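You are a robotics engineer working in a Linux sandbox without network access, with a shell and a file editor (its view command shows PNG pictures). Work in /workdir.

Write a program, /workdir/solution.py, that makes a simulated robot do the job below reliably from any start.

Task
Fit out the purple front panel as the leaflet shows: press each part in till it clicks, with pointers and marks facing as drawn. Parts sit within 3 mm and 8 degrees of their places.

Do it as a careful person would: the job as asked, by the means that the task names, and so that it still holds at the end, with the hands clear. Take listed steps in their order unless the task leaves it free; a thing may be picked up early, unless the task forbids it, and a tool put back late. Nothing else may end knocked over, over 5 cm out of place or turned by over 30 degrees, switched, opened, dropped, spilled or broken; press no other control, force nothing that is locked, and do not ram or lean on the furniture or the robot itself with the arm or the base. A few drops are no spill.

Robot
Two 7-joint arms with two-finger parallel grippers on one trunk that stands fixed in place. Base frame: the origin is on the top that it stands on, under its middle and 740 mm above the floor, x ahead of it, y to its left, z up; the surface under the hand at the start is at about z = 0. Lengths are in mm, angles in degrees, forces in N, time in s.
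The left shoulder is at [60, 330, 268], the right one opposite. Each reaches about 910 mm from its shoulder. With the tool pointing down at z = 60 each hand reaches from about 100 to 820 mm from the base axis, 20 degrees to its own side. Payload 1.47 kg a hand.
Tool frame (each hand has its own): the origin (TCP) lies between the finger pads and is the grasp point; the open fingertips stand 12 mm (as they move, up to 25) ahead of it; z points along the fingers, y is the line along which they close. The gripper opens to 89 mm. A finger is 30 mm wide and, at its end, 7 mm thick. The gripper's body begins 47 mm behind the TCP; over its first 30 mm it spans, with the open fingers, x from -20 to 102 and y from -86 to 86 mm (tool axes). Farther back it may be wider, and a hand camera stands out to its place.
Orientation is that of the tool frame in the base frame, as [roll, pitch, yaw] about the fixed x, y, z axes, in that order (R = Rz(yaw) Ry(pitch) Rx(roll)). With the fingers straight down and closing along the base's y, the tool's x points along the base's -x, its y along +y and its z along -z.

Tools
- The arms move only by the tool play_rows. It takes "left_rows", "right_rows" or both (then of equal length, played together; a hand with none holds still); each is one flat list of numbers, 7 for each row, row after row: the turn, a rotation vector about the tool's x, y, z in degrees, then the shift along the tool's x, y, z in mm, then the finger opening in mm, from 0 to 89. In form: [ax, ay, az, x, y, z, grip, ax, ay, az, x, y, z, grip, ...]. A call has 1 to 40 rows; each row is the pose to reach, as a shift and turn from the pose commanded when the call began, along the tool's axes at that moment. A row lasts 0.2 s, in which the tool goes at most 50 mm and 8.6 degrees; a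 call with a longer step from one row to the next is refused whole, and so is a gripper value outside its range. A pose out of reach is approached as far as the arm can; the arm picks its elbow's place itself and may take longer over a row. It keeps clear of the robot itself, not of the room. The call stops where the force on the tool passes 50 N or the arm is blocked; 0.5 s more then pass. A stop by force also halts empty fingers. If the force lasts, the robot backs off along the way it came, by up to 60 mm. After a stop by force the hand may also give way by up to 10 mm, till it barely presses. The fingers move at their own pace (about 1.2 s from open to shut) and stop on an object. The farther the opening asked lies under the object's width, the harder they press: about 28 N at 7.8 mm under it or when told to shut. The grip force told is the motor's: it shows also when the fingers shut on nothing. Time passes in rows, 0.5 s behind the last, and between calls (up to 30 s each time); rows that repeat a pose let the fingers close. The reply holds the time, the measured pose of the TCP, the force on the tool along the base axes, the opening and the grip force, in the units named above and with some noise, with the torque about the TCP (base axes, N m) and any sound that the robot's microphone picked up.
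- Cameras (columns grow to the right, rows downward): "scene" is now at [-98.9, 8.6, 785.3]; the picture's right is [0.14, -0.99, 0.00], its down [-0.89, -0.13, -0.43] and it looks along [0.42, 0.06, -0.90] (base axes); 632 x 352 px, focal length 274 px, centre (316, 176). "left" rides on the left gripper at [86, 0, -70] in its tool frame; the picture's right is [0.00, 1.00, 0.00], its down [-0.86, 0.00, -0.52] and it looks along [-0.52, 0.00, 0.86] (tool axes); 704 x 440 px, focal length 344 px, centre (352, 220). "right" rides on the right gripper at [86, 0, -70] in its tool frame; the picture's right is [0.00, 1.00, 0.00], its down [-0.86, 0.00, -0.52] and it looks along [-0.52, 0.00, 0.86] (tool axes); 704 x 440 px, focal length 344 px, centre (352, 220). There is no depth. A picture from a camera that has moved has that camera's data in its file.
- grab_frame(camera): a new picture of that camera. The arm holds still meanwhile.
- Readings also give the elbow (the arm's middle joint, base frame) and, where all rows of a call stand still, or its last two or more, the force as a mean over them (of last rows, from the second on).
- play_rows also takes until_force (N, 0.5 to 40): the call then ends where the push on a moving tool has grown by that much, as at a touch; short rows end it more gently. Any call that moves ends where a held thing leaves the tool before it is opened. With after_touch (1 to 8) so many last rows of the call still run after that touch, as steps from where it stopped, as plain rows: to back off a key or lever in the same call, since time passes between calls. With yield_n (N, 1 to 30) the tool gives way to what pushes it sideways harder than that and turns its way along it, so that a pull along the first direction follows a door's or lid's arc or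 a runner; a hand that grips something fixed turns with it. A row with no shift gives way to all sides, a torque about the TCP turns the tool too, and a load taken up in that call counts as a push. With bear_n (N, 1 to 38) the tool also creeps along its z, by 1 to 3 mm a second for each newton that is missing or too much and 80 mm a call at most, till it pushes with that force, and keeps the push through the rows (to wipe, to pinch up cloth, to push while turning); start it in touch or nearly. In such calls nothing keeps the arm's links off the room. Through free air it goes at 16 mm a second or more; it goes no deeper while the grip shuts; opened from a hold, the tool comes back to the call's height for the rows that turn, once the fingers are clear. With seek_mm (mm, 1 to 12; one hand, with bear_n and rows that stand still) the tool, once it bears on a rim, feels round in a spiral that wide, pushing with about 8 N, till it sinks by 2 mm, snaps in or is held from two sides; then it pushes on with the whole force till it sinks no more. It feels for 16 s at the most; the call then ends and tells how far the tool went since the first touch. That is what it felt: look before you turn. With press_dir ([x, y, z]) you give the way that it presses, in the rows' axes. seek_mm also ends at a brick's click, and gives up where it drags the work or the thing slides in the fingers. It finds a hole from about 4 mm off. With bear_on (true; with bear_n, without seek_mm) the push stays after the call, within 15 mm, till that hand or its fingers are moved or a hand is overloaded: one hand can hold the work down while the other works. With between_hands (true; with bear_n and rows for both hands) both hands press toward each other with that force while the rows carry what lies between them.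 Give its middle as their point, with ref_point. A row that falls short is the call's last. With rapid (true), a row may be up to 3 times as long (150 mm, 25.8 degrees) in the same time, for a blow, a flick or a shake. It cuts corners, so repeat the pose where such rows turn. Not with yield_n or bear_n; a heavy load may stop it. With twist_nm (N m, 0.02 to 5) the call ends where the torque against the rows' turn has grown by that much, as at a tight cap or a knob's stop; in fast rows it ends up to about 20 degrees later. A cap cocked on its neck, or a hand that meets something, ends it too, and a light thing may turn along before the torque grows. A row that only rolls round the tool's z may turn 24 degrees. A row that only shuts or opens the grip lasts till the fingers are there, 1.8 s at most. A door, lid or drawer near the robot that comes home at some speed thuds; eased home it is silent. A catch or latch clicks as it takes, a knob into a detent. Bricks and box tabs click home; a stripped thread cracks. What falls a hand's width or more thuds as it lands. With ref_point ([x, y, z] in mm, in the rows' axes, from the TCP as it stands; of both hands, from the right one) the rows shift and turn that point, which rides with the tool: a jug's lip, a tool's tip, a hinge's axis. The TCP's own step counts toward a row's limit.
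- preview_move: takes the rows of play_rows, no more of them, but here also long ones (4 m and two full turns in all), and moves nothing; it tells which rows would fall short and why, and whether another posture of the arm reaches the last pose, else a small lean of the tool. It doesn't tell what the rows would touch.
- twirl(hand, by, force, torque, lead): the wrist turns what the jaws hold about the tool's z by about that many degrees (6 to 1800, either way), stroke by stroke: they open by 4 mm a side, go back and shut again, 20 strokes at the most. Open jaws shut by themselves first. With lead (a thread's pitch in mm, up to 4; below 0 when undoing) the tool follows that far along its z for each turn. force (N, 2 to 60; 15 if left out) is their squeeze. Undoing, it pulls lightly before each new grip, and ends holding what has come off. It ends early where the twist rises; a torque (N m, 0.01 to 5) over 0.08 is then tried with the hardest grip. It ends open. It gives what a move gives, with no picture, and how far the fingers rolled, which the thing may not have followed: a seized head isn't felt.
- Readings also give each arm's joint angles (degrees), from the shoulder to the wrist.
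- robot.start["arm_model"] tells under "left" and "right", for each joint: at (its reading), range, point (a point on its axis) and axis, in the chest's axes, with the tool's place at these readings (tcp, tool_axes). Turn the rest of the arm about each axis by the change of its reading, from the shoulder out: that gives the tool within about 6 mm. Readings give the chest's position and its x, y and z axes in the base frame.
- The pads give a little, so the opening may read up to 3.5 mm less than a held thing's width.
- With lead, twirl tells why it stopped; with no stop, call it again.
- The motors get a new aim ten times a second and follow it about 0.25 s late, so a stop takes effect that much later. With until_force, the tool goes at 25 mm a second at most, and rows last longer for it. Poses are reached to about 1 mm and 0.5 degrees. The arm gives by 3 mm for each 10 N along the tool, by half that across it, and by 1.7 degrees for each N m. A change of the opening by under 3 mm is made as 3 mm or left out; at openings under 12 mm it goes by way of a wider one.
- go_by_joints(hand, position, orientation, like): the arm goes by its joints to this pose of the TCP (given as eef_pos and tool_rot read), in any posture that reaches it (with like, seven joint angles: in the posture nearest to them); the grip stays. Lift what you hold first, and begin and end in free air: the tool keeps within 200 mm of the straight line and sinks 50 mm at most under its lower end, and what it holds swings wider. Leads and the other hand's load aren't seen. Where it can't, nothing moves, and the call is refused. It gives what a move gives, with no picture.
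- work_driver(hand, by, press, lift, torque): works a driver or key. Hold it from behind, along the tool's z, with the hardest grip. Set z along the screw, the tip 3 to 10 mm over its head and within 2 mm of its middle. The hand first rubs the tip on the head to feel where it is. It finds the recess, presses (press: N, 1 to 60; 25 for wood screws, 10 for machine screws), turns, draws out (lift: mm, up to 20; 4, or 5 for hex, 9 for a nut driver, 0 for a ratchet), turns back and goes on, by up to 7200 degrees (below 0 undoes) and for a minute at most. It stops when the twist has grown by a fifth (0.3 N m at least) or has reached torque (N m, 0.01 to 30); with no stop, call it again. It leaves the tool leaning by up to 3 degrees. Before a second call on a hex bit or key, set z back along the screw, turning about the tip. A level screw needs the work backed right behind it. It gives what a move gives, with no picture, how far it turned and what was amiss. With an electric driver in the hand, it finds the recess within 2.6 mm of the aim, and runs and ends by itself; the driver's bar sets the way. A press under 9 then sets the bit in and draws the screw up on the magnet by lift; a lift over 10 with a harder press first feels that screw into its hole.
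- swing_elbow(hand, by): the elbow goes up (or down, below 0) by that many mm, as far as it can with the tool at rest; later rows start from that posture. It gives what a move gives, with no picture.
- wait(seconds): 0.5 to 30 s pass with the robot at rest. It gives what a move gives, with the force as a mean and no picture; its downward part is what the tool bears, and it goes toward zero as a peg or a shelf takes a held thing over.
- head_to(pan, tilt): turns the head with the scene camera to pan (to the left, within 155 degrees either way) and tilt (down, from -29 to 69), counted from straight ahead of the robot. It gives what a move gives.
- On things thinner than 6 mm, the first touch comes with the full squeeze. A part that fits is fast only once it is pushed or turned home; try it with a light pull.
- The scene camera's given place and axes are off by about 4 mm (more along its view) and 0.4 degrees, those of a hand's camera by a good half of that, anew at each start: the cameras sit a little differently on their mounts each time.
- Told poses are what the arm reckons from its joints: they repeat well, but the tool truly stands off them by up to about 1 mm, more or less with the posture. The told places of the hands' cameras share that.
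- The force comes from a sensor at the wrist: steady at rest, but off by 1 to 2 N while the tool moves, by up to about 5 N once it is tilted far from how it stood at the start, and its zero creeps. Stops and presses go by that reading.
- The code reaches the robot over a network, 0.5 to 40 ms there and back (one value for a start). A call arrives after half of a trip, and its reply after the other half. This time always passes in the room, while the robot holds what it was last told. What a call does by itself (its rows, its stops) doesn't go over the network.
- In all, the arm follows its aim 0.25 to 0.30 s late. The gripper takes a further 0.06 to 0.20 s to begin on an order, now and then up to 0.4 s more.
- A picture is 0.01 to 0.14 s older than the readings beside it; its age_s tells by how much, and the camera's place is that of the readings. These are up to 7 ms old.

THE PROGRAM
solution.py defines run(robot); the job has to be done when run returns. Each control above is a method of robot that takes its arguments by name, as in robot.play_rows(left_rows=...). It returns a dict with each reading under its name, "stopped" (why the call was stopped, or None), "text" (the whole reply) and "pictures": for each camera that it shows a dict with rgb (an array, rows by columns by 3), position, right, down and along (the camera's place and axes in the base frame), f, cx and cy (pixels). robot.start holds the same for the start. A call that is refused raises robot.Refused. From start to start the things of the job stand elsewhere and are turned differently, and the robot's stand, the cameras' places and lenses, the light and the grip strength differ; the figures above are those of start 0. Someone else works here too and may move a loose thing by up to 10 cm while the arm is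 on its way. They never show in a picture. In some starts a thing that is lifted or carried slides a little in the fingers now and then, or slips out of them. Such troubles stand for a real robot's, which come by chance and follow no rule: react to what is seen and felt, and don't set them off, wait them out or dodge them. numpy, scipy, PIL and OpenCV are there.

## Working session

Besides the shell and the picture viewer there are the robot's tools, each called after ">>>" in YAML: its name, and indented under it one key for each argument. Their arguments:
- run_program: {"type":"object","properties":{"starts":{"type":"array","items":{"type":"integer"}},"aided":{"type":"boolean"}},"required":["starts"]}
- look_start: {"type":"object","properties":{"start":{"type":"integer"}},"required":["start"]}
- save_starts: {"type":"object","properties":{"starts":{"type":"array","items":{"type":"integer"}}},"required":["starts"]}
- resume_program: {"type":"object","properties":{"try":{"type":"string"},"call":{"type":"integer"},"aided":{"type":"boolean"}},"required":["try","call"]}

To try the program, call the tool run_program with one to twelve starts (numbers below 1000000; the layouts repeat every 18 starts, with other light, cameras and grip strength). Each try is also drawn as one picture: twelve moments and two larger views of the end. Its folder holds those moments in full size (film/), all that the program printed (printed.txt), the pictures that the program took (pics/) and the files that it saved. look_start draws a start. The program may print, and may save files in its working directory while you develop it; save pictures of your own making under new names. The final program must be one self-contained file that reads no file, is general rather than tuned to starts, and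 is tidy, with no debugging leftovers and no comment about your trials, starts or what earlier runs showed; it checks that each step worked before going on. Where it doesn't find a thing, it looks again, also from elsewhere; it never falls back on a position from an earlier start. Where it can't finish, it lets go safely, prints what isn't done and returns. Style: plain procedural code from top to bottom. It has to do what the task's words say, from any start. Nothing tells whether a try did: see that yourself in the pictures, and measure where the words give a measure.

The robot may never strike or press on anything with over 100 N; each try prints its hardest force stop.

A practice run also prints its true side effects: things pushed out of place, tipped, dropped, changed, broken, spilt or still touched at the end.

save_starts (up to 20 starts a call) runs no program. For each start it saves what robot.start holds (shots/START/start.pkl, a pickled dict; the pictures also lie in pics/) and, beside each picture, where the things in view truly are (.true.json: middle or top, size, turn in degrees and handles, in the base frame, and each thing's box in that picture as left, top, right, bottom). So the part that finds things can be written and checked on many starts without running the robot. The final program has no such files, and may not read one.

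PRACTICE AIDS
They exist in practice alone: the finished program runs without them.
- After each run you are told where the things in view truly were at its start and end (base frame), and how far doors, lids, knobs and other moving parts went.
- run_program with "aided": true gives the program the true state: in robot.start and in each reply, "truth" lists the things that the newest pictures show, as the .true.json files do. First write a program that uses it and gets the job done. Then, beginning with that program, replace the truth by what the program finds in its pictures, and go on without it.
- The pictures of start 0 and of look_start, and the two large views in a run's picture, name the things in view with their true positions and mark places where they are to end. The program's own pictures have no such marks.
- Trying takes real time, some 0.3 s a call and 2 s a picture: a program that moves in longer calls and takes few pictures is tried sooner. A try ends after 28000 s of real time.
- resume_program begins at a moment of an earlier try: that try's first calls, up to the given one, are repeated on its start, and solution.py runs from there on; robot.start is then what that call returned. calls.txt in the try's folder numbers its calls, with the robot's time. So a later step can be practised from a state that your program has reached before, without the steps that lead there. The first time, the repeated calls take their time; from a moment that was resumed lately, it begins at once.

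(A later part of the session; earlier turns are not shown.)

```bash
cd /workdir && wc -l src/*.py dev/*.py && cat src/a_model.py && cat dev/build.sh && cat dev/debug.py
```

```text
   251 src/a_model.py
   515 src/b_vision.py
   239 src/c_motion.py
   415 src/d_job.py
    86 dev/base.py
    45 dev/debug.py
    80 dev/geo.py
    23 dev/lib.py
    18 dev/mont.py
    10 dev/t1.py
    24 dev/t10.py
    10 dev/t11.py
    25 dev/t12.py
    35 dev/t13.py
    18 dev/t14.py
    16 dev/t15.py
     8 dev/t16.py
     9 dev/t17.py
    11 dev/t18.py
    15 dev/t2.py
    26 dev/t3.py
    54 dev/t4.py
    22 dev/t5.py
    15 dev/t6.py
    21 dev/t7.py
    11 dev/t8.py
    14 dev/t9.py
    22 dev/u.py
  2038 total
"""Fits out the welder's purple front panel in the order of the leaflet.

Panel, leaflet and parts are found by matching simple solid models to the pictures. Each part is
picked up, measured in the fingers against the panel, set into its place and pressed till it clicks.

Lengths are in mm, angles in degrees. A "frame" is a pair (rotation matrix, origin). A tool "pose" is
[x, y, z, yaw, pitch]: at pitch 0 the fingers point down, and a positive pitch raises the camera's side.
"""
import functools
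import itertools

import cv2
import numpy as np
from scipy.ndimage import gaussian_filter1d
from scipy.spatial.transform import Rotation

JOB = {}


class Setback(Exception):
    """A step has not worked and is to be tried anew."""


class OutOfReach(Setback):
    """A move cannot be made; nothing has moved."""


class Lost(Setback):
    """A part is not to be found."""


# ---------------------------------------------------------------- geometry

def turn(axis, angle):
    c, s = np.cos(np.radians(angle)), np.sin(np.radians(angle))
    return np.array({"x": [[1, 0, 0], [0, c, -s], [0, s, c]],
                     "y": [[c, 0, s], [0, 1, 0], [-s, 0, c]],
                     "z": [[c, -s, 0], [s, c, 0], [0, 0, 1]]}[axis])


def spin(vector):
    return Rotation.from_rotvec(vector, degrees=True).as_matrix()


def wrap(angle, period=360):
    return (angle + period / 2) % period - period / 2


def bearing(vector):
    return np.degrees(np.arctan2(vector[1], vector[0]))


def heading(frame):
    return bearing(frame[0][:, 0])


def lean(frame):
    return np.degrees(np.arccos(np.clip(frame[0][2, 2], -1, 1)))


def level_frame(x, y, z, yaw):
    return turn("z", yaw), np.array([x, y, z], float)


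def carry(frame, points):
    return np.asarray(points, float) @ frame[0].T + frame[1]


def chain(outer, inner):
    return outer[0] @ inner[0], carry(outer, inner[1])


def inverse(frame):
    return frame[0].T, -frame[0].T @ frame[1]


def ramp(value, zero, one):
    return np.clip((value - zero) / (one - zero), 0, 1)


def disc(radius, z, x=0, y=0):
    angles = np.linspace(0, 2 * np.pi, 32, endpoint=False)
    return np.c_[x + radius * np.cos(angles), y + radius * np.sin(angles), np.full(32, z)]


def rect(length, width, z, x=0, y=0):
    return np.array([[x + i * length / 2, y + j * width / 2, z] for i in (-1, 1) for j in (-1, 1)])


def drum(radius, low, high, bevel=0, x=0, y=0):
    return np.vstack([disc(radius, low, x, y), disc(radius, high - bevel, x, y), disc(radius - bevel, high, x, y)])


def block(length, width, low, high, x=0, y=0):
    return np.vstack([rect(length, width, low, x, y), rect(length, width, high, x, y)])


# ---------------------------------------------------------------- the things of the job
# A shape is a list of convex solids (paint, corners). The panel's frame lies in the middle of its face,
# x towards the meter and the lamps. A part's frame lies under its foot and is fitted parallel to that.

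# tint: its hue, how far that may be off, and the saturation from which on it is sure
HUES = {"red": (352, 28, .36), "yellow": (50, 30, .36), "green": (130, 45, .36), "blue": (215, 28, .36),
        "purple": (284, 36, .22)}

# paint: its colour in a picture balanced on the bench, and the tints that it may be taken for
PAINTS = {
    "bench": ((135, 135, 135), ["pale"]),
    "black": ((32, 30, 30), ["dark"]),
    "glass": ((45, 30, 30), ["dark", "red", "half"]),
    "red": ((175, 38, 46), ["red"]),
    "yellow": ((205, 165, 30), ["yellow"]),
    "green": ((42, 140, 62), ["green"]),
    "blue": ((45, 95, 185), ["blue"]),
    "brass": ((175, 140, 75), ["yellow", "half"]),
    "steel": ((135, 135, 138), ["pale", "half"]),
    "white": ((205, 200, 190), ["pale"]),
    "plate": ((180, 178, 162), ["pale"]),
    "cradle": ((150, 143, 122), ["pale", "dark", "yellow"]),
    "purple": ((90, 64, 104), ["purple"]),
    "flank": ((75, 55, 85), ["purple", "dark"]),
    "grey": ((62, 60, 60), ["dark", "pale"]),
    "hole": ((42, 32, 24), ["dark", "yellow", "purple", "pale"]),
    "unknown": ((np.nan,) * 3, []),
}

FACE = 38.0
PANEL = [("unknown", block(254, 184, -FACE, -30)), ("cradle", block(250, 180, -30, -14)),
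         ("flank", block(230, 160, -16, 0)), ("purple", rect(230, 160, 0)), ("plate", rect(106.2, 150.2, 0, 58)),
         ("green", disc(12.2, 0, 90, -8)), ("hole", disc(7.6, 0, 90, -8)),
         ("yellow", disc(12.2, 0, 90, -53)), ("hole", disc(7.6, 0, 90, -53)),
         ("grey", disc(19.5, 0, -79, 40)), ("hole", disc(10.8, 0, -79, 40)),
         ("red", disc(19.5, 0, -79, -40)), ("hole", disc(10.8, 0, -79, -40)),
         ("hole", rect(26, 45, 0, 88, 45)), ("hole", rect(28, 21, 0, 36, -53)), ("hole", rect(32, 104, 0, -25)),
         ("unknown", drum(6.5, 0, 13, 3, 36, 47)), ("unknown", drum(6.5, 0, 13, 3, 36, -6))]

# The leaflet stands like a tent; its frame lies in the middle of its front lower edge.
LEAFLET_WIDTH, LEAFLET_SLANT, LEAFLET_LEAN = 420, 282, 20
LEAFLET = block(0, LEAFLET_WIDTH, 0, LEAFLET_SLANT) @ turn("y", LEAFLET_LEAN).T


# A part: its size; seat, its foot's place on the panel; travel, how far it goes in; head, the heights
# between which it is gripped; tips, the fingertips' height on it; repeat, the turn after which it
# looks the same (0 for any).
def socket(paint, y):
    return dict(size=(32, 32, 31), seat=(-79, y, -17.5), travel=17.5, head=(18, 31), tips=20, repeat=0,
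                shape=[(paint, drum(10.3, 0, 17)), (paint, drum(15.8, 17, 30.9, 1.9)), ("brass", disc(8.6, 31.4))])


def lamp(paint, y):
    return dict(size=(19.4, 19.4, 28), seat=(90, y, -14), travel=14, head=(13, 25), tips=16, repeat=0,
                shape=[("black", drum(7, 0, 13)), ("steel", drum(9.7, 13, 16.6)),
                       (paint, np.vstack([drum(9.2, 16.6, 24.4), disc(6.6, 27.2)]))])


def knob(paint, line, radius, y):
    return dict(size=(2 * radius, 2 * radius, 19), seat=(36, y, 1.6), travel=11.4, head=(6, 19), tips=4, repeat=360,
                shape=[("black", drum(radius + .3, 0, 3)), ("black", drum(radius - .6, 3, 18.2, 1)),
                       (paint, disc(radius - 2.5, 18.4)), (line, rect(radius - 1.6, 1.8, 18.8, radius / 2 + .3))])


def cap(paint, y):
    return dict(size=(21, 21, 20), seat=(-79, y, 5), travel=8.8, head=(8, 20), tips=10.5, repeat=0,
                shape=[(paint, drum(4.8, 0, 7.7)), (paint, drum(10.3, 7.7, 20.1, 1.4))])


PARTS = {
    "red socket": socket("red", -40),
    "black socket": socket("black", 40),
    "vent grille": dict(size=(38, 110, 16), seat=(-25, 0, -7), travel=7, head=(7, 16), tips=5, repeat=180,
                        shape=[("black", block(30.8, 102.8, 0, 6.4)), ("black", block(37.7, 108.8, 6.4, 15.7))]),
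    "rocker switch": dict(size=(32, 25, 30), seat=(36, -53, -16), travel=16, head=(16, 19), tips=10, repeat=360,
                          shape=[("black", block(27.2, 20.6, 0, 15.7)), ("black", block(31.9, 25, 15.7, 18.8)),
                                 ("red", np.vstack([rect(24.9, 19.3, 18.8), rect(0, 19.3, 28.6, 12.7),
                                                    rect(0, 19.3, 23, -12.8)]))]),
    "amp meter": dict(size=(30, 49, 23), seat=(88, 45, -14), travel=14, head=(14, 22), tips=10, repeat=360,
                      shape=[("black", block(24.9, 44.6, 0, 14)), ("black", block(29.7, 48.9, 14, 21.7)),
                             ("glass", rect(22, 42, 21.8)), ("white", rect(2.4, 30.5, 22.5, -13.1))]),
    "yellow lamp": lamp("yellow", -53),
    "green lamp": lamp("green", -8),
    "small knob": knob("blue", "white", 10, -6),
    "large knob": knob("yellow", "black", 15.5, 47),
    "red cap": cap("red", -40),
    "black cap": cap("black", 40),
}


def is_round(name):
    return PARTS[name]["size"][0] == PARTS[name]["size"][1]


def corners(name, frame):
    return carry(frame, np.vstack([points for _, points in PARTS[name]["shape"]]))


def middle(name, frame):
    return carry(frame, [0, 0, PARTS[name]["size"][2] / 2])


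def about_middle(name, rotation, centre):
    return rotation, centre - rotation[:, 2] * PARTS[name]["size"][2] / 2


def seat(name):
    return JOB["panel"][0], carry(JOB["panel"], PARTS[name]["seat"])


def misturn(name, frame):
    """The turn that would make a part face as the leaflet shows."""
    repeat = PARTS[name]["repeat"]
    return wrap(heading(JOB["panel"]) - heading(frame), repeat) if repeat else 0


# ---------------------------------------------------------------- the robot's own shape

SIDE = {"left": 1, "right": -1}
SHOULDER = {hand: np.array([60., 330 * side]) for hand, side in SIDE.items()}
CAMERA = np.array([86., 0, -70])
FLANGE = np.array([0., 0, -247])
OPEN, SHUT = 89, 0
PITCH_RANGE = (-28, 68)
RELEASE = 8  # how much wider than a fitted part the fingers open
CRUISE = 72  # the least height of fingers and load on their way across


def fingertip(opening):
    """How far the fingertips stand ahead of the TCP; the fingers swing on links of 55 mm."""
    return np.sqrt(55 ** 2 - (opening / 2 - 9) ** 2) - 30


def tool_frame(pose):
    return turn("z", pose[3]) @ turn("y", 180 + pose[4]), np.array(pose[:3], float)


def reading(hand, what):
    return np.array(JOB["reading"][f"{hand}_{what}"], float)


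def tool(hand):
    return Rotation.from_euler("xyz", reading(hand, "tool_rot"), degrees=True).as_matrix(), reading(hand, "eef_pos")


def call(control, **arguments):
    reply = getattr(JOB["robot"], control)(**arguments)
    if "left_eef_pos" in reply:
        JOB["reading"] = reply
    for sound in JOB["heard"]:
        JOB["heard"][sound] += str(reply.get("heard")).count(sound)
    return reply


#!/bin/sh
cd /workdir; cat src/*.py "$@" > solution.py; python3 -m pyflakes solution.py 2>/dev/null; python3 -c "import ast;ast.parse(open('/workdir/solution.py').read())"; wc -l solution.py


# ======================= DEV ONLY
import pickle, time, os
np.set_printoptions(suppress=True, linewidth=220, precision=1)
LOG = open('log.txt', 'w', buffering=1); NC = [0]; T0 = time.time()
def log(*a): print('%4d %6.1f' % (NC[0], JOB['reading'].get('clock', 0)), *a, file=LOG)
_call = call
def call(control, **kw):
    r = _call(control, **kw); NC[0] += 1
    h = kw.get('hand') or ('left' if 'left_rows' in kw else 'right')
    if control == 'grab_frame':
        pic = dict(r['pictures'][kw['camera']]); pic['rgb'] = cv2.imencode('.png', np.asarray(pic['rgb'], np.uint8))[1]
        job = {k: v for k, v in JOB.items() if k != 'robot'}; job['reading'] = {k: v for k, v in JOB['reading'].items() if k not in ('pictures', 'arm_model', 'text')}
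        pickle.dump(dict(pic=pic, cam=kw['camera'], truth=r.get('truth'), job=job), open('v%04d.pkl' % NC[0], 'wb')); log('    picture', kw['camera'])
    elif control == 'preview_move':
        if f'{h} hand would fall short' in r: log('    PREVIEW', len(kw[h + '_rows']) // 7, r['text'][:400].replace('\n', ' '))
    else:
        ex = {k: v for k, v in kw.items() if not k.endswith('rows') and k != 'hand'}
        if ex or r.get('heard') or r.get('stopped') or VERBOSE[0]:
            log('    ', control[:5], h[0], len(kw.get(h + '_rows', [])) // 7, ex or '', tool_pose(h), 'F', reading(h, 'force'), 'w', r[h + '_width'], r.get('heard') or '', (r['stopped'] or '').split('): ')[-1][:60].replace('the force on the tool changed by as much as was asked', 'TOUCH').split('; the')[0], reading(h, 'joint angles').round() if control != 'play_rows' else '')
    return r
VERBOSE = [0]
def traced(f, show, verbose=0):
    def g(*a, **k):
        VERBOSE[0] += verbose
        try: r = f(*a, **k)
        except Exception as e: log(' ', f.__name__, 'RAISED', repr(e)); raise
        finally: VERBOSE[0] -= verbose
        log(' ', f.__name__, *show(r, *a, **k)); return r
    g.__name__ = f.__name__
    return g
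def fr(f): return None if f is None else '%s h%.1f l%.0f' % (f[1], heading(f), lean(f))
travel = traced(travel, lambda r, h, *a, **k: (h, tool_pose(h), 'q', reading(h, 'joint angles').round()))
find_parts = traced(find_parts, lambda r, v: ['%s %s q%.2f;' % (n, fr(f), q) for n, (f, q) in r.items()])
track_part = traced(track_part, lambda r, v, n, f: (n, fr(r)))
study_part = traced(study_part, lambda r, v, n, c: (n, fr(r)))
plan_grips = traced(plan_grips, lambda r, n, f: (n, len(r), r[:1]))
pick_up = traced(pick_up, lambda r, n: (n, r, fr(held_frame()), 'in hand', JOB['held']['frame'][1], 'w', reading(JOB['held']['hand'], 'width'), reading(JOB['held']['hand'], 'grip_force')))
aim_at_seat = traced(aim_at_seat, lambda r: (r, 'panel', fr(JOB['panel']), 'part', fr(held_frame())))
measure_panel = traced(measure_panel, lambda r, *a: (r,))
calibrate = traced(calibrate, lambda r, h: (h, JOB['mount'][h], fr(JOB['panel']), fr(JOB['leaflet']), 'missing', [n for n in PARTS if n not in JOB['loose']]))
push = traced(push, lambda r, *a: (), 1)
fit = traced(fit, lambda r, n: (n, 'DONE', 'real %.0f' % (time.time() - T0)))
put_aside = traced(put_aside, lambda r: ())
```

```bash
cd /workdir && cat src/b_vision.py
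```

```text
# ---------------------------------------------------------------- pictures

def make_view(picture, mount=np.zeros(6), fingers=()):
    """A picture with its camera's frame, and its colours balanced on the bench."""
    u, _, v = np.linalg.svd(np.array([picture["right"], picture["down"], picture["along"]], float).T)
    view = dict(rgb=np.asarray(picture["rgb"], np.float32), frame=(u @ v, np.array(picture["position"], float)),
                f=picture["f"], centre=np.array([picture["cx"], picture["cy"]]) - .5, fingers=list(fingers))
    view = remount(view, mount)
    rows, columns = np.mgrid[:len(view["rgb"]):4, :view["rgb"].shape[1]:4]
    sample = view["rgb"][::4, ::4]
    bench = (np.ptp(sample, axis=2) < .25 * sample.max(2)) & (sample.max(2) > 55)
    bare = bench & on_bench(to_plane(view, np.dstack([columns, rows]), 0))
    bare &= draw(view, backdrop(view) + view["fingers"])[::4, ::4] < 0
    view["rgb"] = view["rgb"] * (135 / np.median(sample[bare if bare.sum() > 300 else bench], axis=0))
    grey = view["rgb"][::4, ::4].mean(2)
    weight = (bare & (abs(grey - 135) < 38)) + np.float32(1e-3)
    light = cv2.GaussianBlur(np.clip(grey, 97, 173) * weight, (0, 0), 10) / cv2.GaussianBlur(weight, (0, 0), 10)
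    view["light"] = cv2.resize(light, view["rgb"].shape[1::-1])
    return view


def remount(view, mount):
    return {**view, "frame": chain(view["frame"], (spin(mount[3:]), mount[:3]))}


def finger_solids(frame, opening):
    tip, half = fingertip(opening), opening / 2
    solids = []
    for side in (-1, 1):
        solids.append(np.vstack([rect(33, 10, tip + 1, 0, side * (half + 4)), rect(33, 17, tip - 45, 0, side * (half + 7))]))
        solids.append(np.vstack([rect(40, 28, tip - 36, 0, side * (half + 15)), rect(40, 70, -75, 0, side * (half + 30))]))
    return [("unknown", carry(frame, points)) for points in solids]


def take_view(hand):
    picture = call("grab_frame", camera=hand)["pictures"][hand]
    return make_view(picture, JOB["mount"][hand], finger_solids(tool(hand), reading(hand, "width")))


def project(view, points):
    local = (points - view["frame"][1]) @ view["frame"][0]
    return local[..., :2] / np.maximum(local[..., 2:], 1) * view["f"] + view["centre"]


def to_plane(view, pixels, z):
    axes, eye = view["frame"]
    rays = (np.asarray(pixels) - view["centre"]) / view["f"] @ axes[:, :2].T + axes[:, 2]
    return eye + rays * (z - eye[2]) / np.minimum(rays[..., 2:], -1e-3)


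def sample_at(image, pixels):
    pixels = np.asarray(pixels, np.float32)
    return cv2.remap(image, pixels[..., 0], pixels[..., 1], cv2.INTER_LINEAR)


def on_bench(points):
    """Whether places lie on the stretch of bench that belongs to this job."""
    centre = JOB["panel"][1] if "panel" in JOB else (300, 0)
    return (abs(points[..., 0] - centre[0] + 50) < 350) & (abs(points[..., 1] - centre[1]) < 500)


def darkness(grey):
    """How black each pixel is. A glossy top is as grey as a shadow, but sharp edges part it from the bench."""
    smooth = cv2.GaussianBlur(grey, (0, 0), .8)
    slope = np.hypot(*np.gradient(smooth))
    count, regions = cv2.connectedComponents((slope < max(.03, 5 * np.median(slope))).astype(np.uint8), connectivity=4)
    wide = np.bincount(regions[smooth > .9], minlength=count) > 400
    wide[0] = False
    enclosed = cv2.erode((~wide[regions]).astype(np.float32), np.ones((5, 5)))
    return np.maximum(ramp(grey, .62, .42), enclosed * ramp(grey, 1.3, .85))


def tints(view):
    """For each tint, how much each pixel looks like it."""
    if "tints" not in view:
        rgb = cv2.GaussianBlur(view["rgb"], (0, 0), .7)
        hue, saturation, value = cv2.split(cv2.cvtColor(rgb, cv2.COLOR_RGB2HSV))
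        found = {name: ramp(abs(wrap(hue - centre)), spread + 6, spread - 6)
                 * ramp(saturation, .6 * vivid, vivid) * ramp(saturation * value, 40 * vivid, 80 * vivid)
                 for name, (centre, spread, vivid) in HUES.items()}
        plain = np.clip(1 - sum(found.values()), 0, 1)
        dark = darkness(rgb.mean(2) / view["light"])
        view["tints"] = dict(found, dark=plain * dark, pale=plain * (1 - dark), half=np.full_like(dark, .6))
    return view["tints"]


def likeness(view, paint):
    maps = tints(view)
    if ("paint", paint) not in maps:
        maps["paint", paint] = np.clip(sum((maps[tint] for tint in PAINTS[paint][1]), 0 * maps["dark"]), 0, 1)
    return maps["paint", paint]


# ---------------------------------------------------------------- drawing models and fitting their edges

def part_solids(view, name, frame):
    """A part's solids in the base frame, from the farthest to the nearest."""
    eye = carry(inverse(frame), view["frame"][1])[2]
    order = sorted(PARTS[name]["shape"], key=lambda s: -max(s[1][0, 2] - eye, eye - s[1][:, 2].max(), 0))
    return [(paint, carry(frame, points)) for paint, points in order]


def panel_solids(view, panel, without=None):
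    solids = [(paint, carry(panel, points)) for paint, points in PANEL]
    frames = {name: (panel[0], carry(panel, PARTS[name]["seat"])) for name in JOB["fitted"] if name != without}
    for name in sorted(frames, key=lambda n: -np.linalg.norm(frames[n][1] - view["frame"][1])):
        solids += [(paint, np.maximum(points, (-np.inf, -np.inf, panel[1][2])))
                   for paint, points in part_solids(view, name, frames[name])]
    return solids


def backdrop(view):
    """All that is known to be in the picture apart from loose parts and the fingers."""
    solids = [("unknown", drum(56, 0, 60)), ("unknown", block(130, 90, 40, 330, -15))]
    for x, y in SHOULDER.values():
        solids += [("unknown", drum(68, 0, 12, 0, x, y)), ("unknown", drum(52, 0, 300, 0, x, y))]
    if "leaflet" in JOB:
        tent = np.vstack([rect(205, LEAFLET_WIDTH + 12, 0, 97), rect(12, LEAFLET_WIDTH + 20, 272, 97)])
        solids.append(("unknown", carry(JOB["leaflet"], tent)))
    return solids + (panel_solids(view, JOB["panel"]) if "panel" in JOB else [])


def draw(view, solids, corner=(0, 0), size=None, zoom=1):
    """For each pixel of a window, the number of the solid seen there, or -1."""
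    width, height = view["rgb"].shape[1::-1] if size is None else size
    labels = np.full((zoom * height, zoom * width), -1, np.int16)
    for number, (_, points) in enumerate(solids):
        depth = (points - view["frame"][1]) @ view["frame"][0][:, 2] - 10
        ahead = depth > 0
        if not ahead.all():
            share = (depth[ahead, None] / (depth[ahead, None] - depth[~ahead]))[..., None]
            cuts = points[ahead, None] * (1 - share) + points[~ahead] * share
            points = np.vstack([points[ahead], cuts.reshape(-1, 3)])
        if len(points):
            pixels = ((project(view, points) - corner + .5) * zoom - .5) * 16
            cv2.fillConvexPoly(labels, cv2.convexHull(pixels.round().astype(np.int32)), number, shift=4)
    return labels


def model_edges(view, solids, wanted):
    """Points on the visible edges of the wanted solids, each between two of all the solids' corners."""
    labels = draw(view, solids, zoom=2)
    size = np.array(view["rgb"].shape[1::-1])
    colours = np.array([PAINTS[paint][0] for paint, _ in solids] + [PAINTS["bench"][0]])
    firsts = np.cumsum([0] + [len(points) for _, points in solids])
    table = [np.zeros((0, 8))]
    for number in wanted:
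        points = solids[number][1]
        if ((points - view["frame"][1]) @ view["frame"][0][:, 2]).min() < 10:
            continue
        pixels = project(view, points)
        start = cv2.convexHull(pixels.astype(np.float32), returnPoints=False)[:, 0]
        end = np.roll(start, -1)
        sides = pixels[end] - pixels[start]
        lengths = np.linalg.norm(sides, axis=1) + 1e-9
        marks = np.r_[0, np.cumsum(lengths)]
        along = np.arange(.5, marks[-1], 1.5)
        side = np.searchsorted(marks, along) - 1
        share = (along - marks[side]) / lengths[side]
        places = pixels[start[side]] + sides[side] * share[:, None]
        normals = sides[side, ::-1] * (1, -1) / lengths[side, None]
        inner, outer, beyond = (
            labels[tuple(np.clip((places + step * normals) * 2 + 1, 0, 2 * size - 1).astype(int).T[::-1])]
            for step in (-.8, 1, 2))
        contrast = colours[number] - colours[outer]
        good = (inner == number) & (outer < number) & (beyond < number) & (np.linalg.norm(contrast, axis=1) > 45)
        good &= ((places > 6) & (places < size - 7)).all(1)
        table.append(np.c_[firsts[number] + start[side], firsts[number] + end[side], share, normals, contrast][good])
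    table = np.vstack(table)
    return dict(ends=table[:, :2].astype(int), share=table[:, 2:3], normals=table[:, 3:5], contrast=table[:, 5:])


def edge_pixels(view, solids, edges):
    pixels = project(view, np.vstack([points for _, points in solids]))
    return pixels[edges["ends"][:, 0]] * (1 - edges["share"]) + pixels[edges["ends"][:, 1]] * edges["share"]


def seen_edges(view, pixels, edges, reach):
    """How far out from each model edge point the picture's edge lies, and how clear it is."""
    if not len(pixels):
        return np.zeros((2, 0))
    steps = np.arange(-reach - 1.5, reach + 1.6, .25)
    colours = sample_at(view["rgb"], pixels[:, None] + steps[:, None] * edges["normals"][:, None])
    profiles = np.einsum("ijk,ik->ij", colours, edges["contrast"]) / (edges["contrast"] ** 2).sum(1)[:, None]
    slopes = -4 * gaussian_filter1d(profiles, 2.4, axis=1, order=1, mode="nearest")
    rows = np.arange(len(pixels))
    peak = (slopes * np.exp(-.5 * (steps / reach) ** 2))[:, 5:-5].argmax(1) + 5
    for _ in range(3):
        peak += np.argmax([slopes[rows, peak + i] for i in (-1, 0, 1)], axis=0) - 1
    before, top, after = (slopes[rows, peak + i] for i in (-1, 0, 1))
    fine = np.clip(.5 * (before - after) / np.minimum(before - 2 * top + after, -1e-9), -1, 1)
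    return np.array([steps[peak] + .25 * fine, ramp(top, .03, .13)])


def fit_edges(scenes, guess, spread, reaches=(6, 4, 3, 2, 2)):
    """Moves a model's numbers till its edges lie on the pictures' edges.

    scenes(numbers) lists (view, solids, which solids count). Gives the numbers and the share of edges met.
    """
    guess, spread = np.array(guess, float), np.array(spread, float)
    numbers, quality = guess.copy(), 0
    for reach in reaches:
        now = scenes(numbers)
        edges = [model_edges(*scene) for scene in now]
        pixels = [edge_pixels(view, solids, e) for (view, solids, _), e in zip(now, edges)]
        gaps, clarity = np.hstack([seen_edges(s[0], p, e, reach) for s, p, e in zip(now, pixels, edges)])
        if len(gaps) < 10:
            return numbers, 0
        slopes = np.array([np.concatenate([((edge_pixels(view, solids, e) - p) * e["normals"]).sum(1)
                                           for (view, solids, _), p, e in zip(scenes(numbers + step), pixels, edges)])
                           for step in .02 * np.eye(len(numbers))]).T / .02
        change = np.zeros(len(numbers))
        for _ in range(6):
            weights = clarity / (1 + ((gaps - slopes @ change) / (.2 * reach)) ** 2)
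            change = np.linalg.solve(slopes.T @ (slopes * weights[:, None]) + np.diag(spread ** -2),
                                     slopes.T @ (weights * gaps) - (numbers - guess) / spread ** 2)
        numbers = numbers + change
        quality = np.mean(clarity * ramp(abs(gaps - slopes @ change), 1.5, .5))
    return numbers, quality


# ---------------------------------------------------------------- finding the panel and the leaflet

def best_place(view, image, points, weights, xs, ys, z, yaws):
    """The level frame on a grid at which the weighted sum of the image at the points is greatest."""
    origins = np.array(list(itertools.product(xs, ys, [z])))
    best = (-np.inf, None)
    for yaw in yaws:
        scores = sample_at(image, project(view, origins[:, None] + points @ turn("z", yaw).T)) @ weights
        best = max(best, (scores.max(), [*origins[scores.argmax()], yaw]), key=lambda entry: entry[0])
    return best


def match_panel(view, xs, ys, yaws, step=8):
    """Matches the pattern of the panel's purple; the score is about 1 for a full match."""
    points = np.array(list(itertools.product(range(-132, 133, step), range(-100, 101, step), [0])), float)
    plan = dict(frame=(turn("y", 180), np.array([0, 0, 1e4])), f=1e4, centre=np.array([150, 150]))
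    labels = draw(plan, PANEL, size=(300, 300))[tuple(project(plan, points).astype(int).T[::-1])]
    purple = labels == [paint for paint, _ in PANEL].index("purple")
    weights = np.where(purple, 1 / purple.sum(), -1 / (~purple).sum())
    return best_place(view, likeness(view, "purple"), points, weights, xs, ys, FACE, yaws)


def panel_scene(view, panel, cover=()):
    return view, panel_solids(view, panel) + list(cover) + view["fingers"], range(3, len(PANEL))


def measure_panel(view, cover=()):
    """Updates the panel's frame from a near picture; it has some play in its cradle."""
    numbers, quality = fit_edges(lambda n: [panel_scene(view, level_frame(*n), cover)],
                                 [*JOB["panel"][1][:2], FACE, heading(JOB["panel"])], [3, 3, .5, 1], (9, 6, 4, 2, 2))
    if quality > .4:
        JOB["panel"] = level_frame(*numbers)
    return quality > .4


def find_panel(view):
    score, (x, y, _, yaw) = match_panel(view, range(100, 650, 10), range(-400, 401, 10), range(0, 360, 15), 20)
    if score < .4:
        return False
    fine = np.arange(-10, 11, 2)
    JOB["panel"] = level_frame(*match_panel(view, x + fine, y + fine, yaw + fine / 1.5)[1])
    return True


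def find_leaflet(view):
    """Finds the leaflet by its margin, which is lighter than what lies around it."""
    half = LEAFLET_WIDTH / 2
    rim = [(y, 0, 0, -1) for y in np.linspace(-half + 10, half - 10, 20)]
    rim += [(side * half, z, side, 0) for z in np.linspace(10, LEAFLET_SLANT - 10, 14) for side in (-1, 1)]
    points = np.array([[0, y + step * dy, z + step * dz] for step in (-6, 9) for y, z, dy, dz in rim])
    paper = ramp(view["rgb"][..., 0], 100, 170) * ramp(view["rgb"][..., 0] - view["rgb"][..., 2], 4, 18)
    score, place = best_place(view, paper, points @ turn("y", LEAFLET_LEAN).T, np.repeat([1, -1], len(rim)) / len(rim),
                              range(250, 800, 5), JOB["panel"][1][1] + np.arange(-400, 401, 8), 0, range(-24, 25, 2))
    if score > .3:
        JOB["leaflet"] = level_frame(*place)
    return score > .3


def measure_leaflet(views):
    def scenes(n):
        sheet = [("white", carry(level_frame(*n), LEAFLET))]
        return [(view, sheet + panel_solids(view, JOB["panel"]) + view["fingers"], [0]) for view in views]

    numbers, quality = fit_edges(scenes, [*JOB["leaflet"][1], heading(JOB["leaflet"])], [8, 8, .01, 2], (10, 7, 4, 3))
    if quality > .3:
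        JOB["leaflet"] = level_frame(*numbers)


def fit_mount(views):
    """How a hand's camera sits on its mount, from pictures of the panel taken from several sides."""
    near = np.arange(-16, 17, 2)
    x, y, _ = JOB["panel"][1]
    places = [match_panel(view, x + near, y + near, heading(JOB["panel"]) + near[::4] / 8)[1] for view in views]
    numbers, quality = fit_edges(lambda n: [panel_scene(remount(view, n[4:]), level_frame(*n[:4])) for view in views],
                                 [*np.mean(places, axis=0), *np.zeros(6)], [5, 5, .01, 2, 3, 3, 3, .3, .3, .3],
                                 (14, 10, 7, 4, 3, 2, 2))
    return numbers[4:], level_frame(*numbers[:4]), quality


# ---------------------------------------------------------------- finding parts

def resting_turns(name, tumbled):
    """The ways in which a part may rest, each as a list of rotations about the vertical."""
    def around(rest, span=360, step=15):
        return [turn("z", yaw) @ rest for yaw in range(0, span, step)]

    rests = [np.eye(3), turn("x", 180)] if tumbled else [np.eye(3)]
    if is_round(name):
        return [[rest] for rest in rests] + [around(turn("y", tilt)) for tilt in (72, 90) if tumbled]
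    ways = [around(rest, 180, 6 if name == "vent grille" else 12) for rest in rests]
    return ways + [around(turn(axis, 84)) for axis in "xy" if tumbled and name != "vent grille"]


def unexplained(view):
    """How little each pixel looks like the backdrop, and where the backdrop is known at all."""
    if "unexplained" not in view:
        solids = backdrop(view) + view["fingers"]
        labels = draw(view, solids)
        paints = np.array([paint for paint, _ in solids] + ["bench"])
        explained = np.zeros(labels.shape, np.float32)
        for paint in set(paints):
            region = cv2.dilate((paints == paint)[labels].astype(np.uint8), np.ones((5, 5)))
            explained = np.maximum(explained, region * likeness(view, paint))
        known = (paints != "unknown")[labels].astype(np.float32)
        view["unexplained"] = np.array([(1 - explained) * known, known])
    return view["unexplained"].copy()


def match_part(view, odd, known, name, frame, slide):
    """Slides a part's drawing over the picture by up to so many pixels.

    Gives how much of the unexplained it explains, the share of it that looks right, and its frame there.
    """
    solids = part_solids(view, name, frame)
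    pixels = project(view, corners(name, frame))
    corner = np.floor(pixels.min(0)).astype(int)
    size = np.ceil(pixels.max(0)).astype(int) - corner + 1
    if size.max() > 500:
        return 0, 0, frame
    labels = draw(view, solids, corner, size, zoom=2)

    def window(image):
        shift = np.c_[np.eye(2), slide - corner]
        return cv2.warpAffine(image, shift, tuple(int(v) for v in size + 2 * slide), flags=cv2.INTER_NEAREST)

    seen, strange = window(known), window(odd)
    layers = [(cv2.resize((labels == number).astype(np.float32), tuple(int(v) for v in size), interpolation=cv2.INTER_AREA),
               window(likeness(view, paint)) * seen) for number, (paint, _) in enumerate(solids)]
    gains = sum(cv2.matchTemplate(like + strange - seen, layer, cv2.TM_CCORR) for layer, like in layers)
    _, gain, _, (column, row) = cv2.minMaxLoc(gains)
    cut = np.s_[row:row + size[1], column:column + size[0]]
    area = sum(layer for layer, _ in layers)
    share = sum((like[cut] * layer).sum() for layer, like in layers) / max((seen[cut] * area).sum(), .8 * area.sum())
    centre = middle(name, frame)
    moved = to_plane(view, project(view, centre) + (column - slide, row - slide), centre[2])
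    return gain, share, about_middle(name, frame[0], moved)


def match_at(view, odd, known, name, rotations, pixel, slide):
    """The best match of a part that rests on the bench or the panel around a pixel."""
    local = carry(inverse(JOB["panel"]), to_plane(view, pixel, FACE + 10))
    floor = FACE if abs(local[0]) < 117 and abs(local[1]) < 82 else 0
    matches = []
    for rotation in rotations:
        height = floor - corners(name, about_middle(name, rotation, np.zeros(3)))[:, 2].min()
        matches.append(match_part(view, odd, known, name, about_middle(name, rotation, to_plane(view, pixel, height)), slide))
    return max(matches, key=lambda match: match[0])


def beyond_panel(view, point):
    """Whether the panel may hide some of a thing at this point."""
    place, eye = carry(inverse(JOB["panel"]), [point, view["frame"][1]])[:, :2] / (115, 80)
    side = abs(place).argmax()
    return abs(place[side]) > 1 > eye[side] * np.sign(place[side])


def fit_part(views, name, frame, spread, axes=np.eye(3), held=False, reaches=(5, 3, 2, 2)):
    """Refines a part's frame; spread tells how far it may shift along and turn about the axes."""
    layers = []
    for view in views:
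        behind, before = [], []
        (before if beyond_panel(view, frame[1]) else behind).extend(panel_solids(view, JOB["panel"], name))
        (behind if held else before).extend(view["fingers"])
        layers.append((view, behind, before))

    def moved(n):
        return about_middle(name, spin(axes @ n[3:]) @ frame[0], middle(name, frame) + axes @ n[:3])

    def scenes(n):
        return [(view, behind + part_solids(view, name, moved(n)) + before,
                 len(behind) + np.arange(len(PARTS[name]["shape"]))) for view, behind, before in layers]

    numbers, quality = fit_edges(scenes, np.zeros(6), spread, reaches)
    return moved(numbers), quality


def mark_strength(view, name, frame):
    """How clearly a part's pointer or white mark shows where the frame puts it."""
    def colours(xs, ys, z):
        points = np.array([[[x, y, z] for y in ys] for x in xs], float)
        return sample_at(view["rgb"], project(view, carry(frame, points)))

    if name == "amp meter":
        return np.median(colours([-13.6, -13.1, -12.6], range(-12, 13, 2), 22.5)[..., 1], axis=1).max()
    if name == "rocker switch":
        green = colours(np.arange(7.5, 11, .3), np.arange(-2, 2.1, .3), 28)[..., 1]
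        return green.max() - np.median(green)
    red = colours(np.linspace(2.5, PARTS[name]["size"][0] / 2 - 3.5, 10), [-.4, 0, .4], 18.6)[..., 0].mean()
    return red if name == "small knob" else -red


def read_mark(view, name, frame):
    """Turns an upright part's frame to where its pointer or mark is."""
    if PARTS[name]["repeat"] != 360:
        return frame
    frames = [(frame[0] @ turn("z", yaw), frame[1]) for yaw in range(0, 360, 2 if is_round(name) else 180)]
    return max(frames, key=lambda candidate: mark_strength(view, name, candidate))


def fit_upright(views, name, frame):
    spread = [4, 4, .1 if frame[1][2] < 5 else 2, .05, .05, 6]
    frame, quality = fit_part(views, name, frame, spread)
    if name == "rocker switch":
        fits = [(frame, quality), fit_part(views, name, (frame[0] @ turn("z", 180), frame[1]), spread)]
        return max(fits, key=lambda fit: fit[1] + min(mark_strength(views[-1], name, fit[0]), 40) / 150)
    if PARTS[name]["repeat"] == 360:
        return fit_part(views, name, read_mark(views[-1], name, frame), spread, reaches=(3, 2))
    return frame, quality


def find_parts(view):
    """The loose parts that a picture shows, as name: (frame, quality)."""
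    rest, known = unexplained(view)
    names, found = [name for name in PARTS if name not in JOB["fitted"]], {}
    for _ in range(3):
        mask = cv2.morphologyEx((rest > .6).astype(np.uint8), cv2.MORPH_CLOSE, np.ones((5, 5)))
        _, blobs, boxes, centres = cv2.connectedComponentsWithStats(cv2.morphologyEx(mask, cv2.MORPH_OPEN, np.ones((5, 5))))
        for number in set(range(1, len(boxes))) - {*blobs[[0, -1]].flat, *blobs[:, [0, -1]].flat}:
            place = to_plane(view, centres[number], 12)
            scale = np.linalg.norm(place - view["frame"][1]) / view["f"]
            if not (names and on_bench(place) and scale < 2 and 110 < boxes[number, 4] * scale ** 2 < 14000):
                continue
            slide = int(boxes[number, 2:4].max() / 2 + 6 / scale)
            matches = [(*match_at(view, rest, known, name, rotations, centres[number], slide), name)
                       for name in names for rotations in resting_turns(name, name in JOB["tumbled"])]
            gain, share, frame, name = max(matches, key=lambda match: match[0] * match[1] ** 2)
            if share < .68:
                rest[blobs == number] = 0
                continue
            if lean(frame) < 1:
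                frame, quality = fit_upright([view], name, frame)
            else:
                frame, quality = fit_part([view], name, frame, [4, 4, 1, 6, 6, 8])
            covered = cv2.dilate((draw(view, part_solids(view, name, frame)) >= 0).astype(np.uint8), np.ones((7, 7))) > 0
            rest[covered], known[covered] = 0, 0
            if quality > .45 and quality * share > found.get(name, (None, 0))[1]:
                found[name] = frame, quality * share
    return found


def study_part(views, name, centre):
    """How a part lies that may have tumbled, from pictures taken from different sides."""
    maps = [unexplained(view) for view in views]
    best = (-np.inf, None)
    for rotations in resting_turns(name, True):
        starts = [match_at(view, *pair, name, rotations, project(view, centre), 25)[2] for view, pair in zip(views, maps)]
        for start in starts:
            start = about_middle(name, start[0], sight_crossing(views, [middle(name, frame) for frame in starts]))
            frame, quality = fit_part(views, name, start, [3, 3, 3, 8, 8, 8], reaches=(7, 5, 3, 2, 2))
            gain = sum(match_part(view, *pair, name, frame, 0)[0] for view, pair in zip(views, maps))
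            best = max(best, (gain * (1 + quality), frame), key=lambda entry: entry[0])
    return best[1]


def sight_crossing(views, points):
    """The place nearest to the lines of sight from each camera through its point."""
    matrix, target = .01 * np.eye(3), .01 * np.mean(points, axis=0)
    for view, point in zip(views, points):
        ray = (point - view["frame"][1]) / np.linalg.norm(point - view["frame"][1])
        across = np.eye(3) - np.outer(ray, ray)
        matrix, target = matrix + across, target + across @ point
    return np.linalg.solve(matrix, target)


def track_part(view, name, frame):
    """A loose part's frame if it still is about where it was, else None."""
    odd, known = unexplained(view)
    slide = int(7 * view["f"] / np.linalg.norm(frame[1] - view["frame"][1]))
    _, share, near = match_part(view, odd, known, name, frame, slide)
    if lean(frame) < 1:
        fits = [fit_upright([view], name, start) for start in (frame, near)]
    else:
        fits = [fit_part([view], name, start, [3, 3, .3, 1, 1, 3]) for start in (frame, near)]
    frame, quality = max(fits, key=lambda fit: fit[1])
    return frame if min(share, quality) > .35 and share + quality > 1.15 else None


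def is_gone(view, name, frame):
    """Whether the picture shows the place of a part, and shows it bare."""
    odd, known = unexplained(view)
    place = (draw(view, part_solids(view, name, frame)) >= 0) & (draw(view, backdrop(view)) < 0)
    return (place * known).sum() > 250 and odd[place].sum() < .15 * known[place].sum()


def read_pointer(view, name, frame, axes):
    """A held knob's frame, turned as its pointer shows; the knob may have slid in the fingers."""
    spread = [1.5, .7, 2, .05, .05, 10]
    fits = []
    for drop in (0, 4, 8):
        start = fit_part([view], name, (frame[0], frame[1] - (0, 0, drop)), spread, axes, held=True)[0]
        fits.append(fit_part([view], name, read_mark(view, name, start), spread, axes, held=True, reaches=(3, 2)))
    return turn("z", heading(max(fits, key=lambda fit: fit[1])[0]) - heading(frame)) @ frame[0], frame[1]
```

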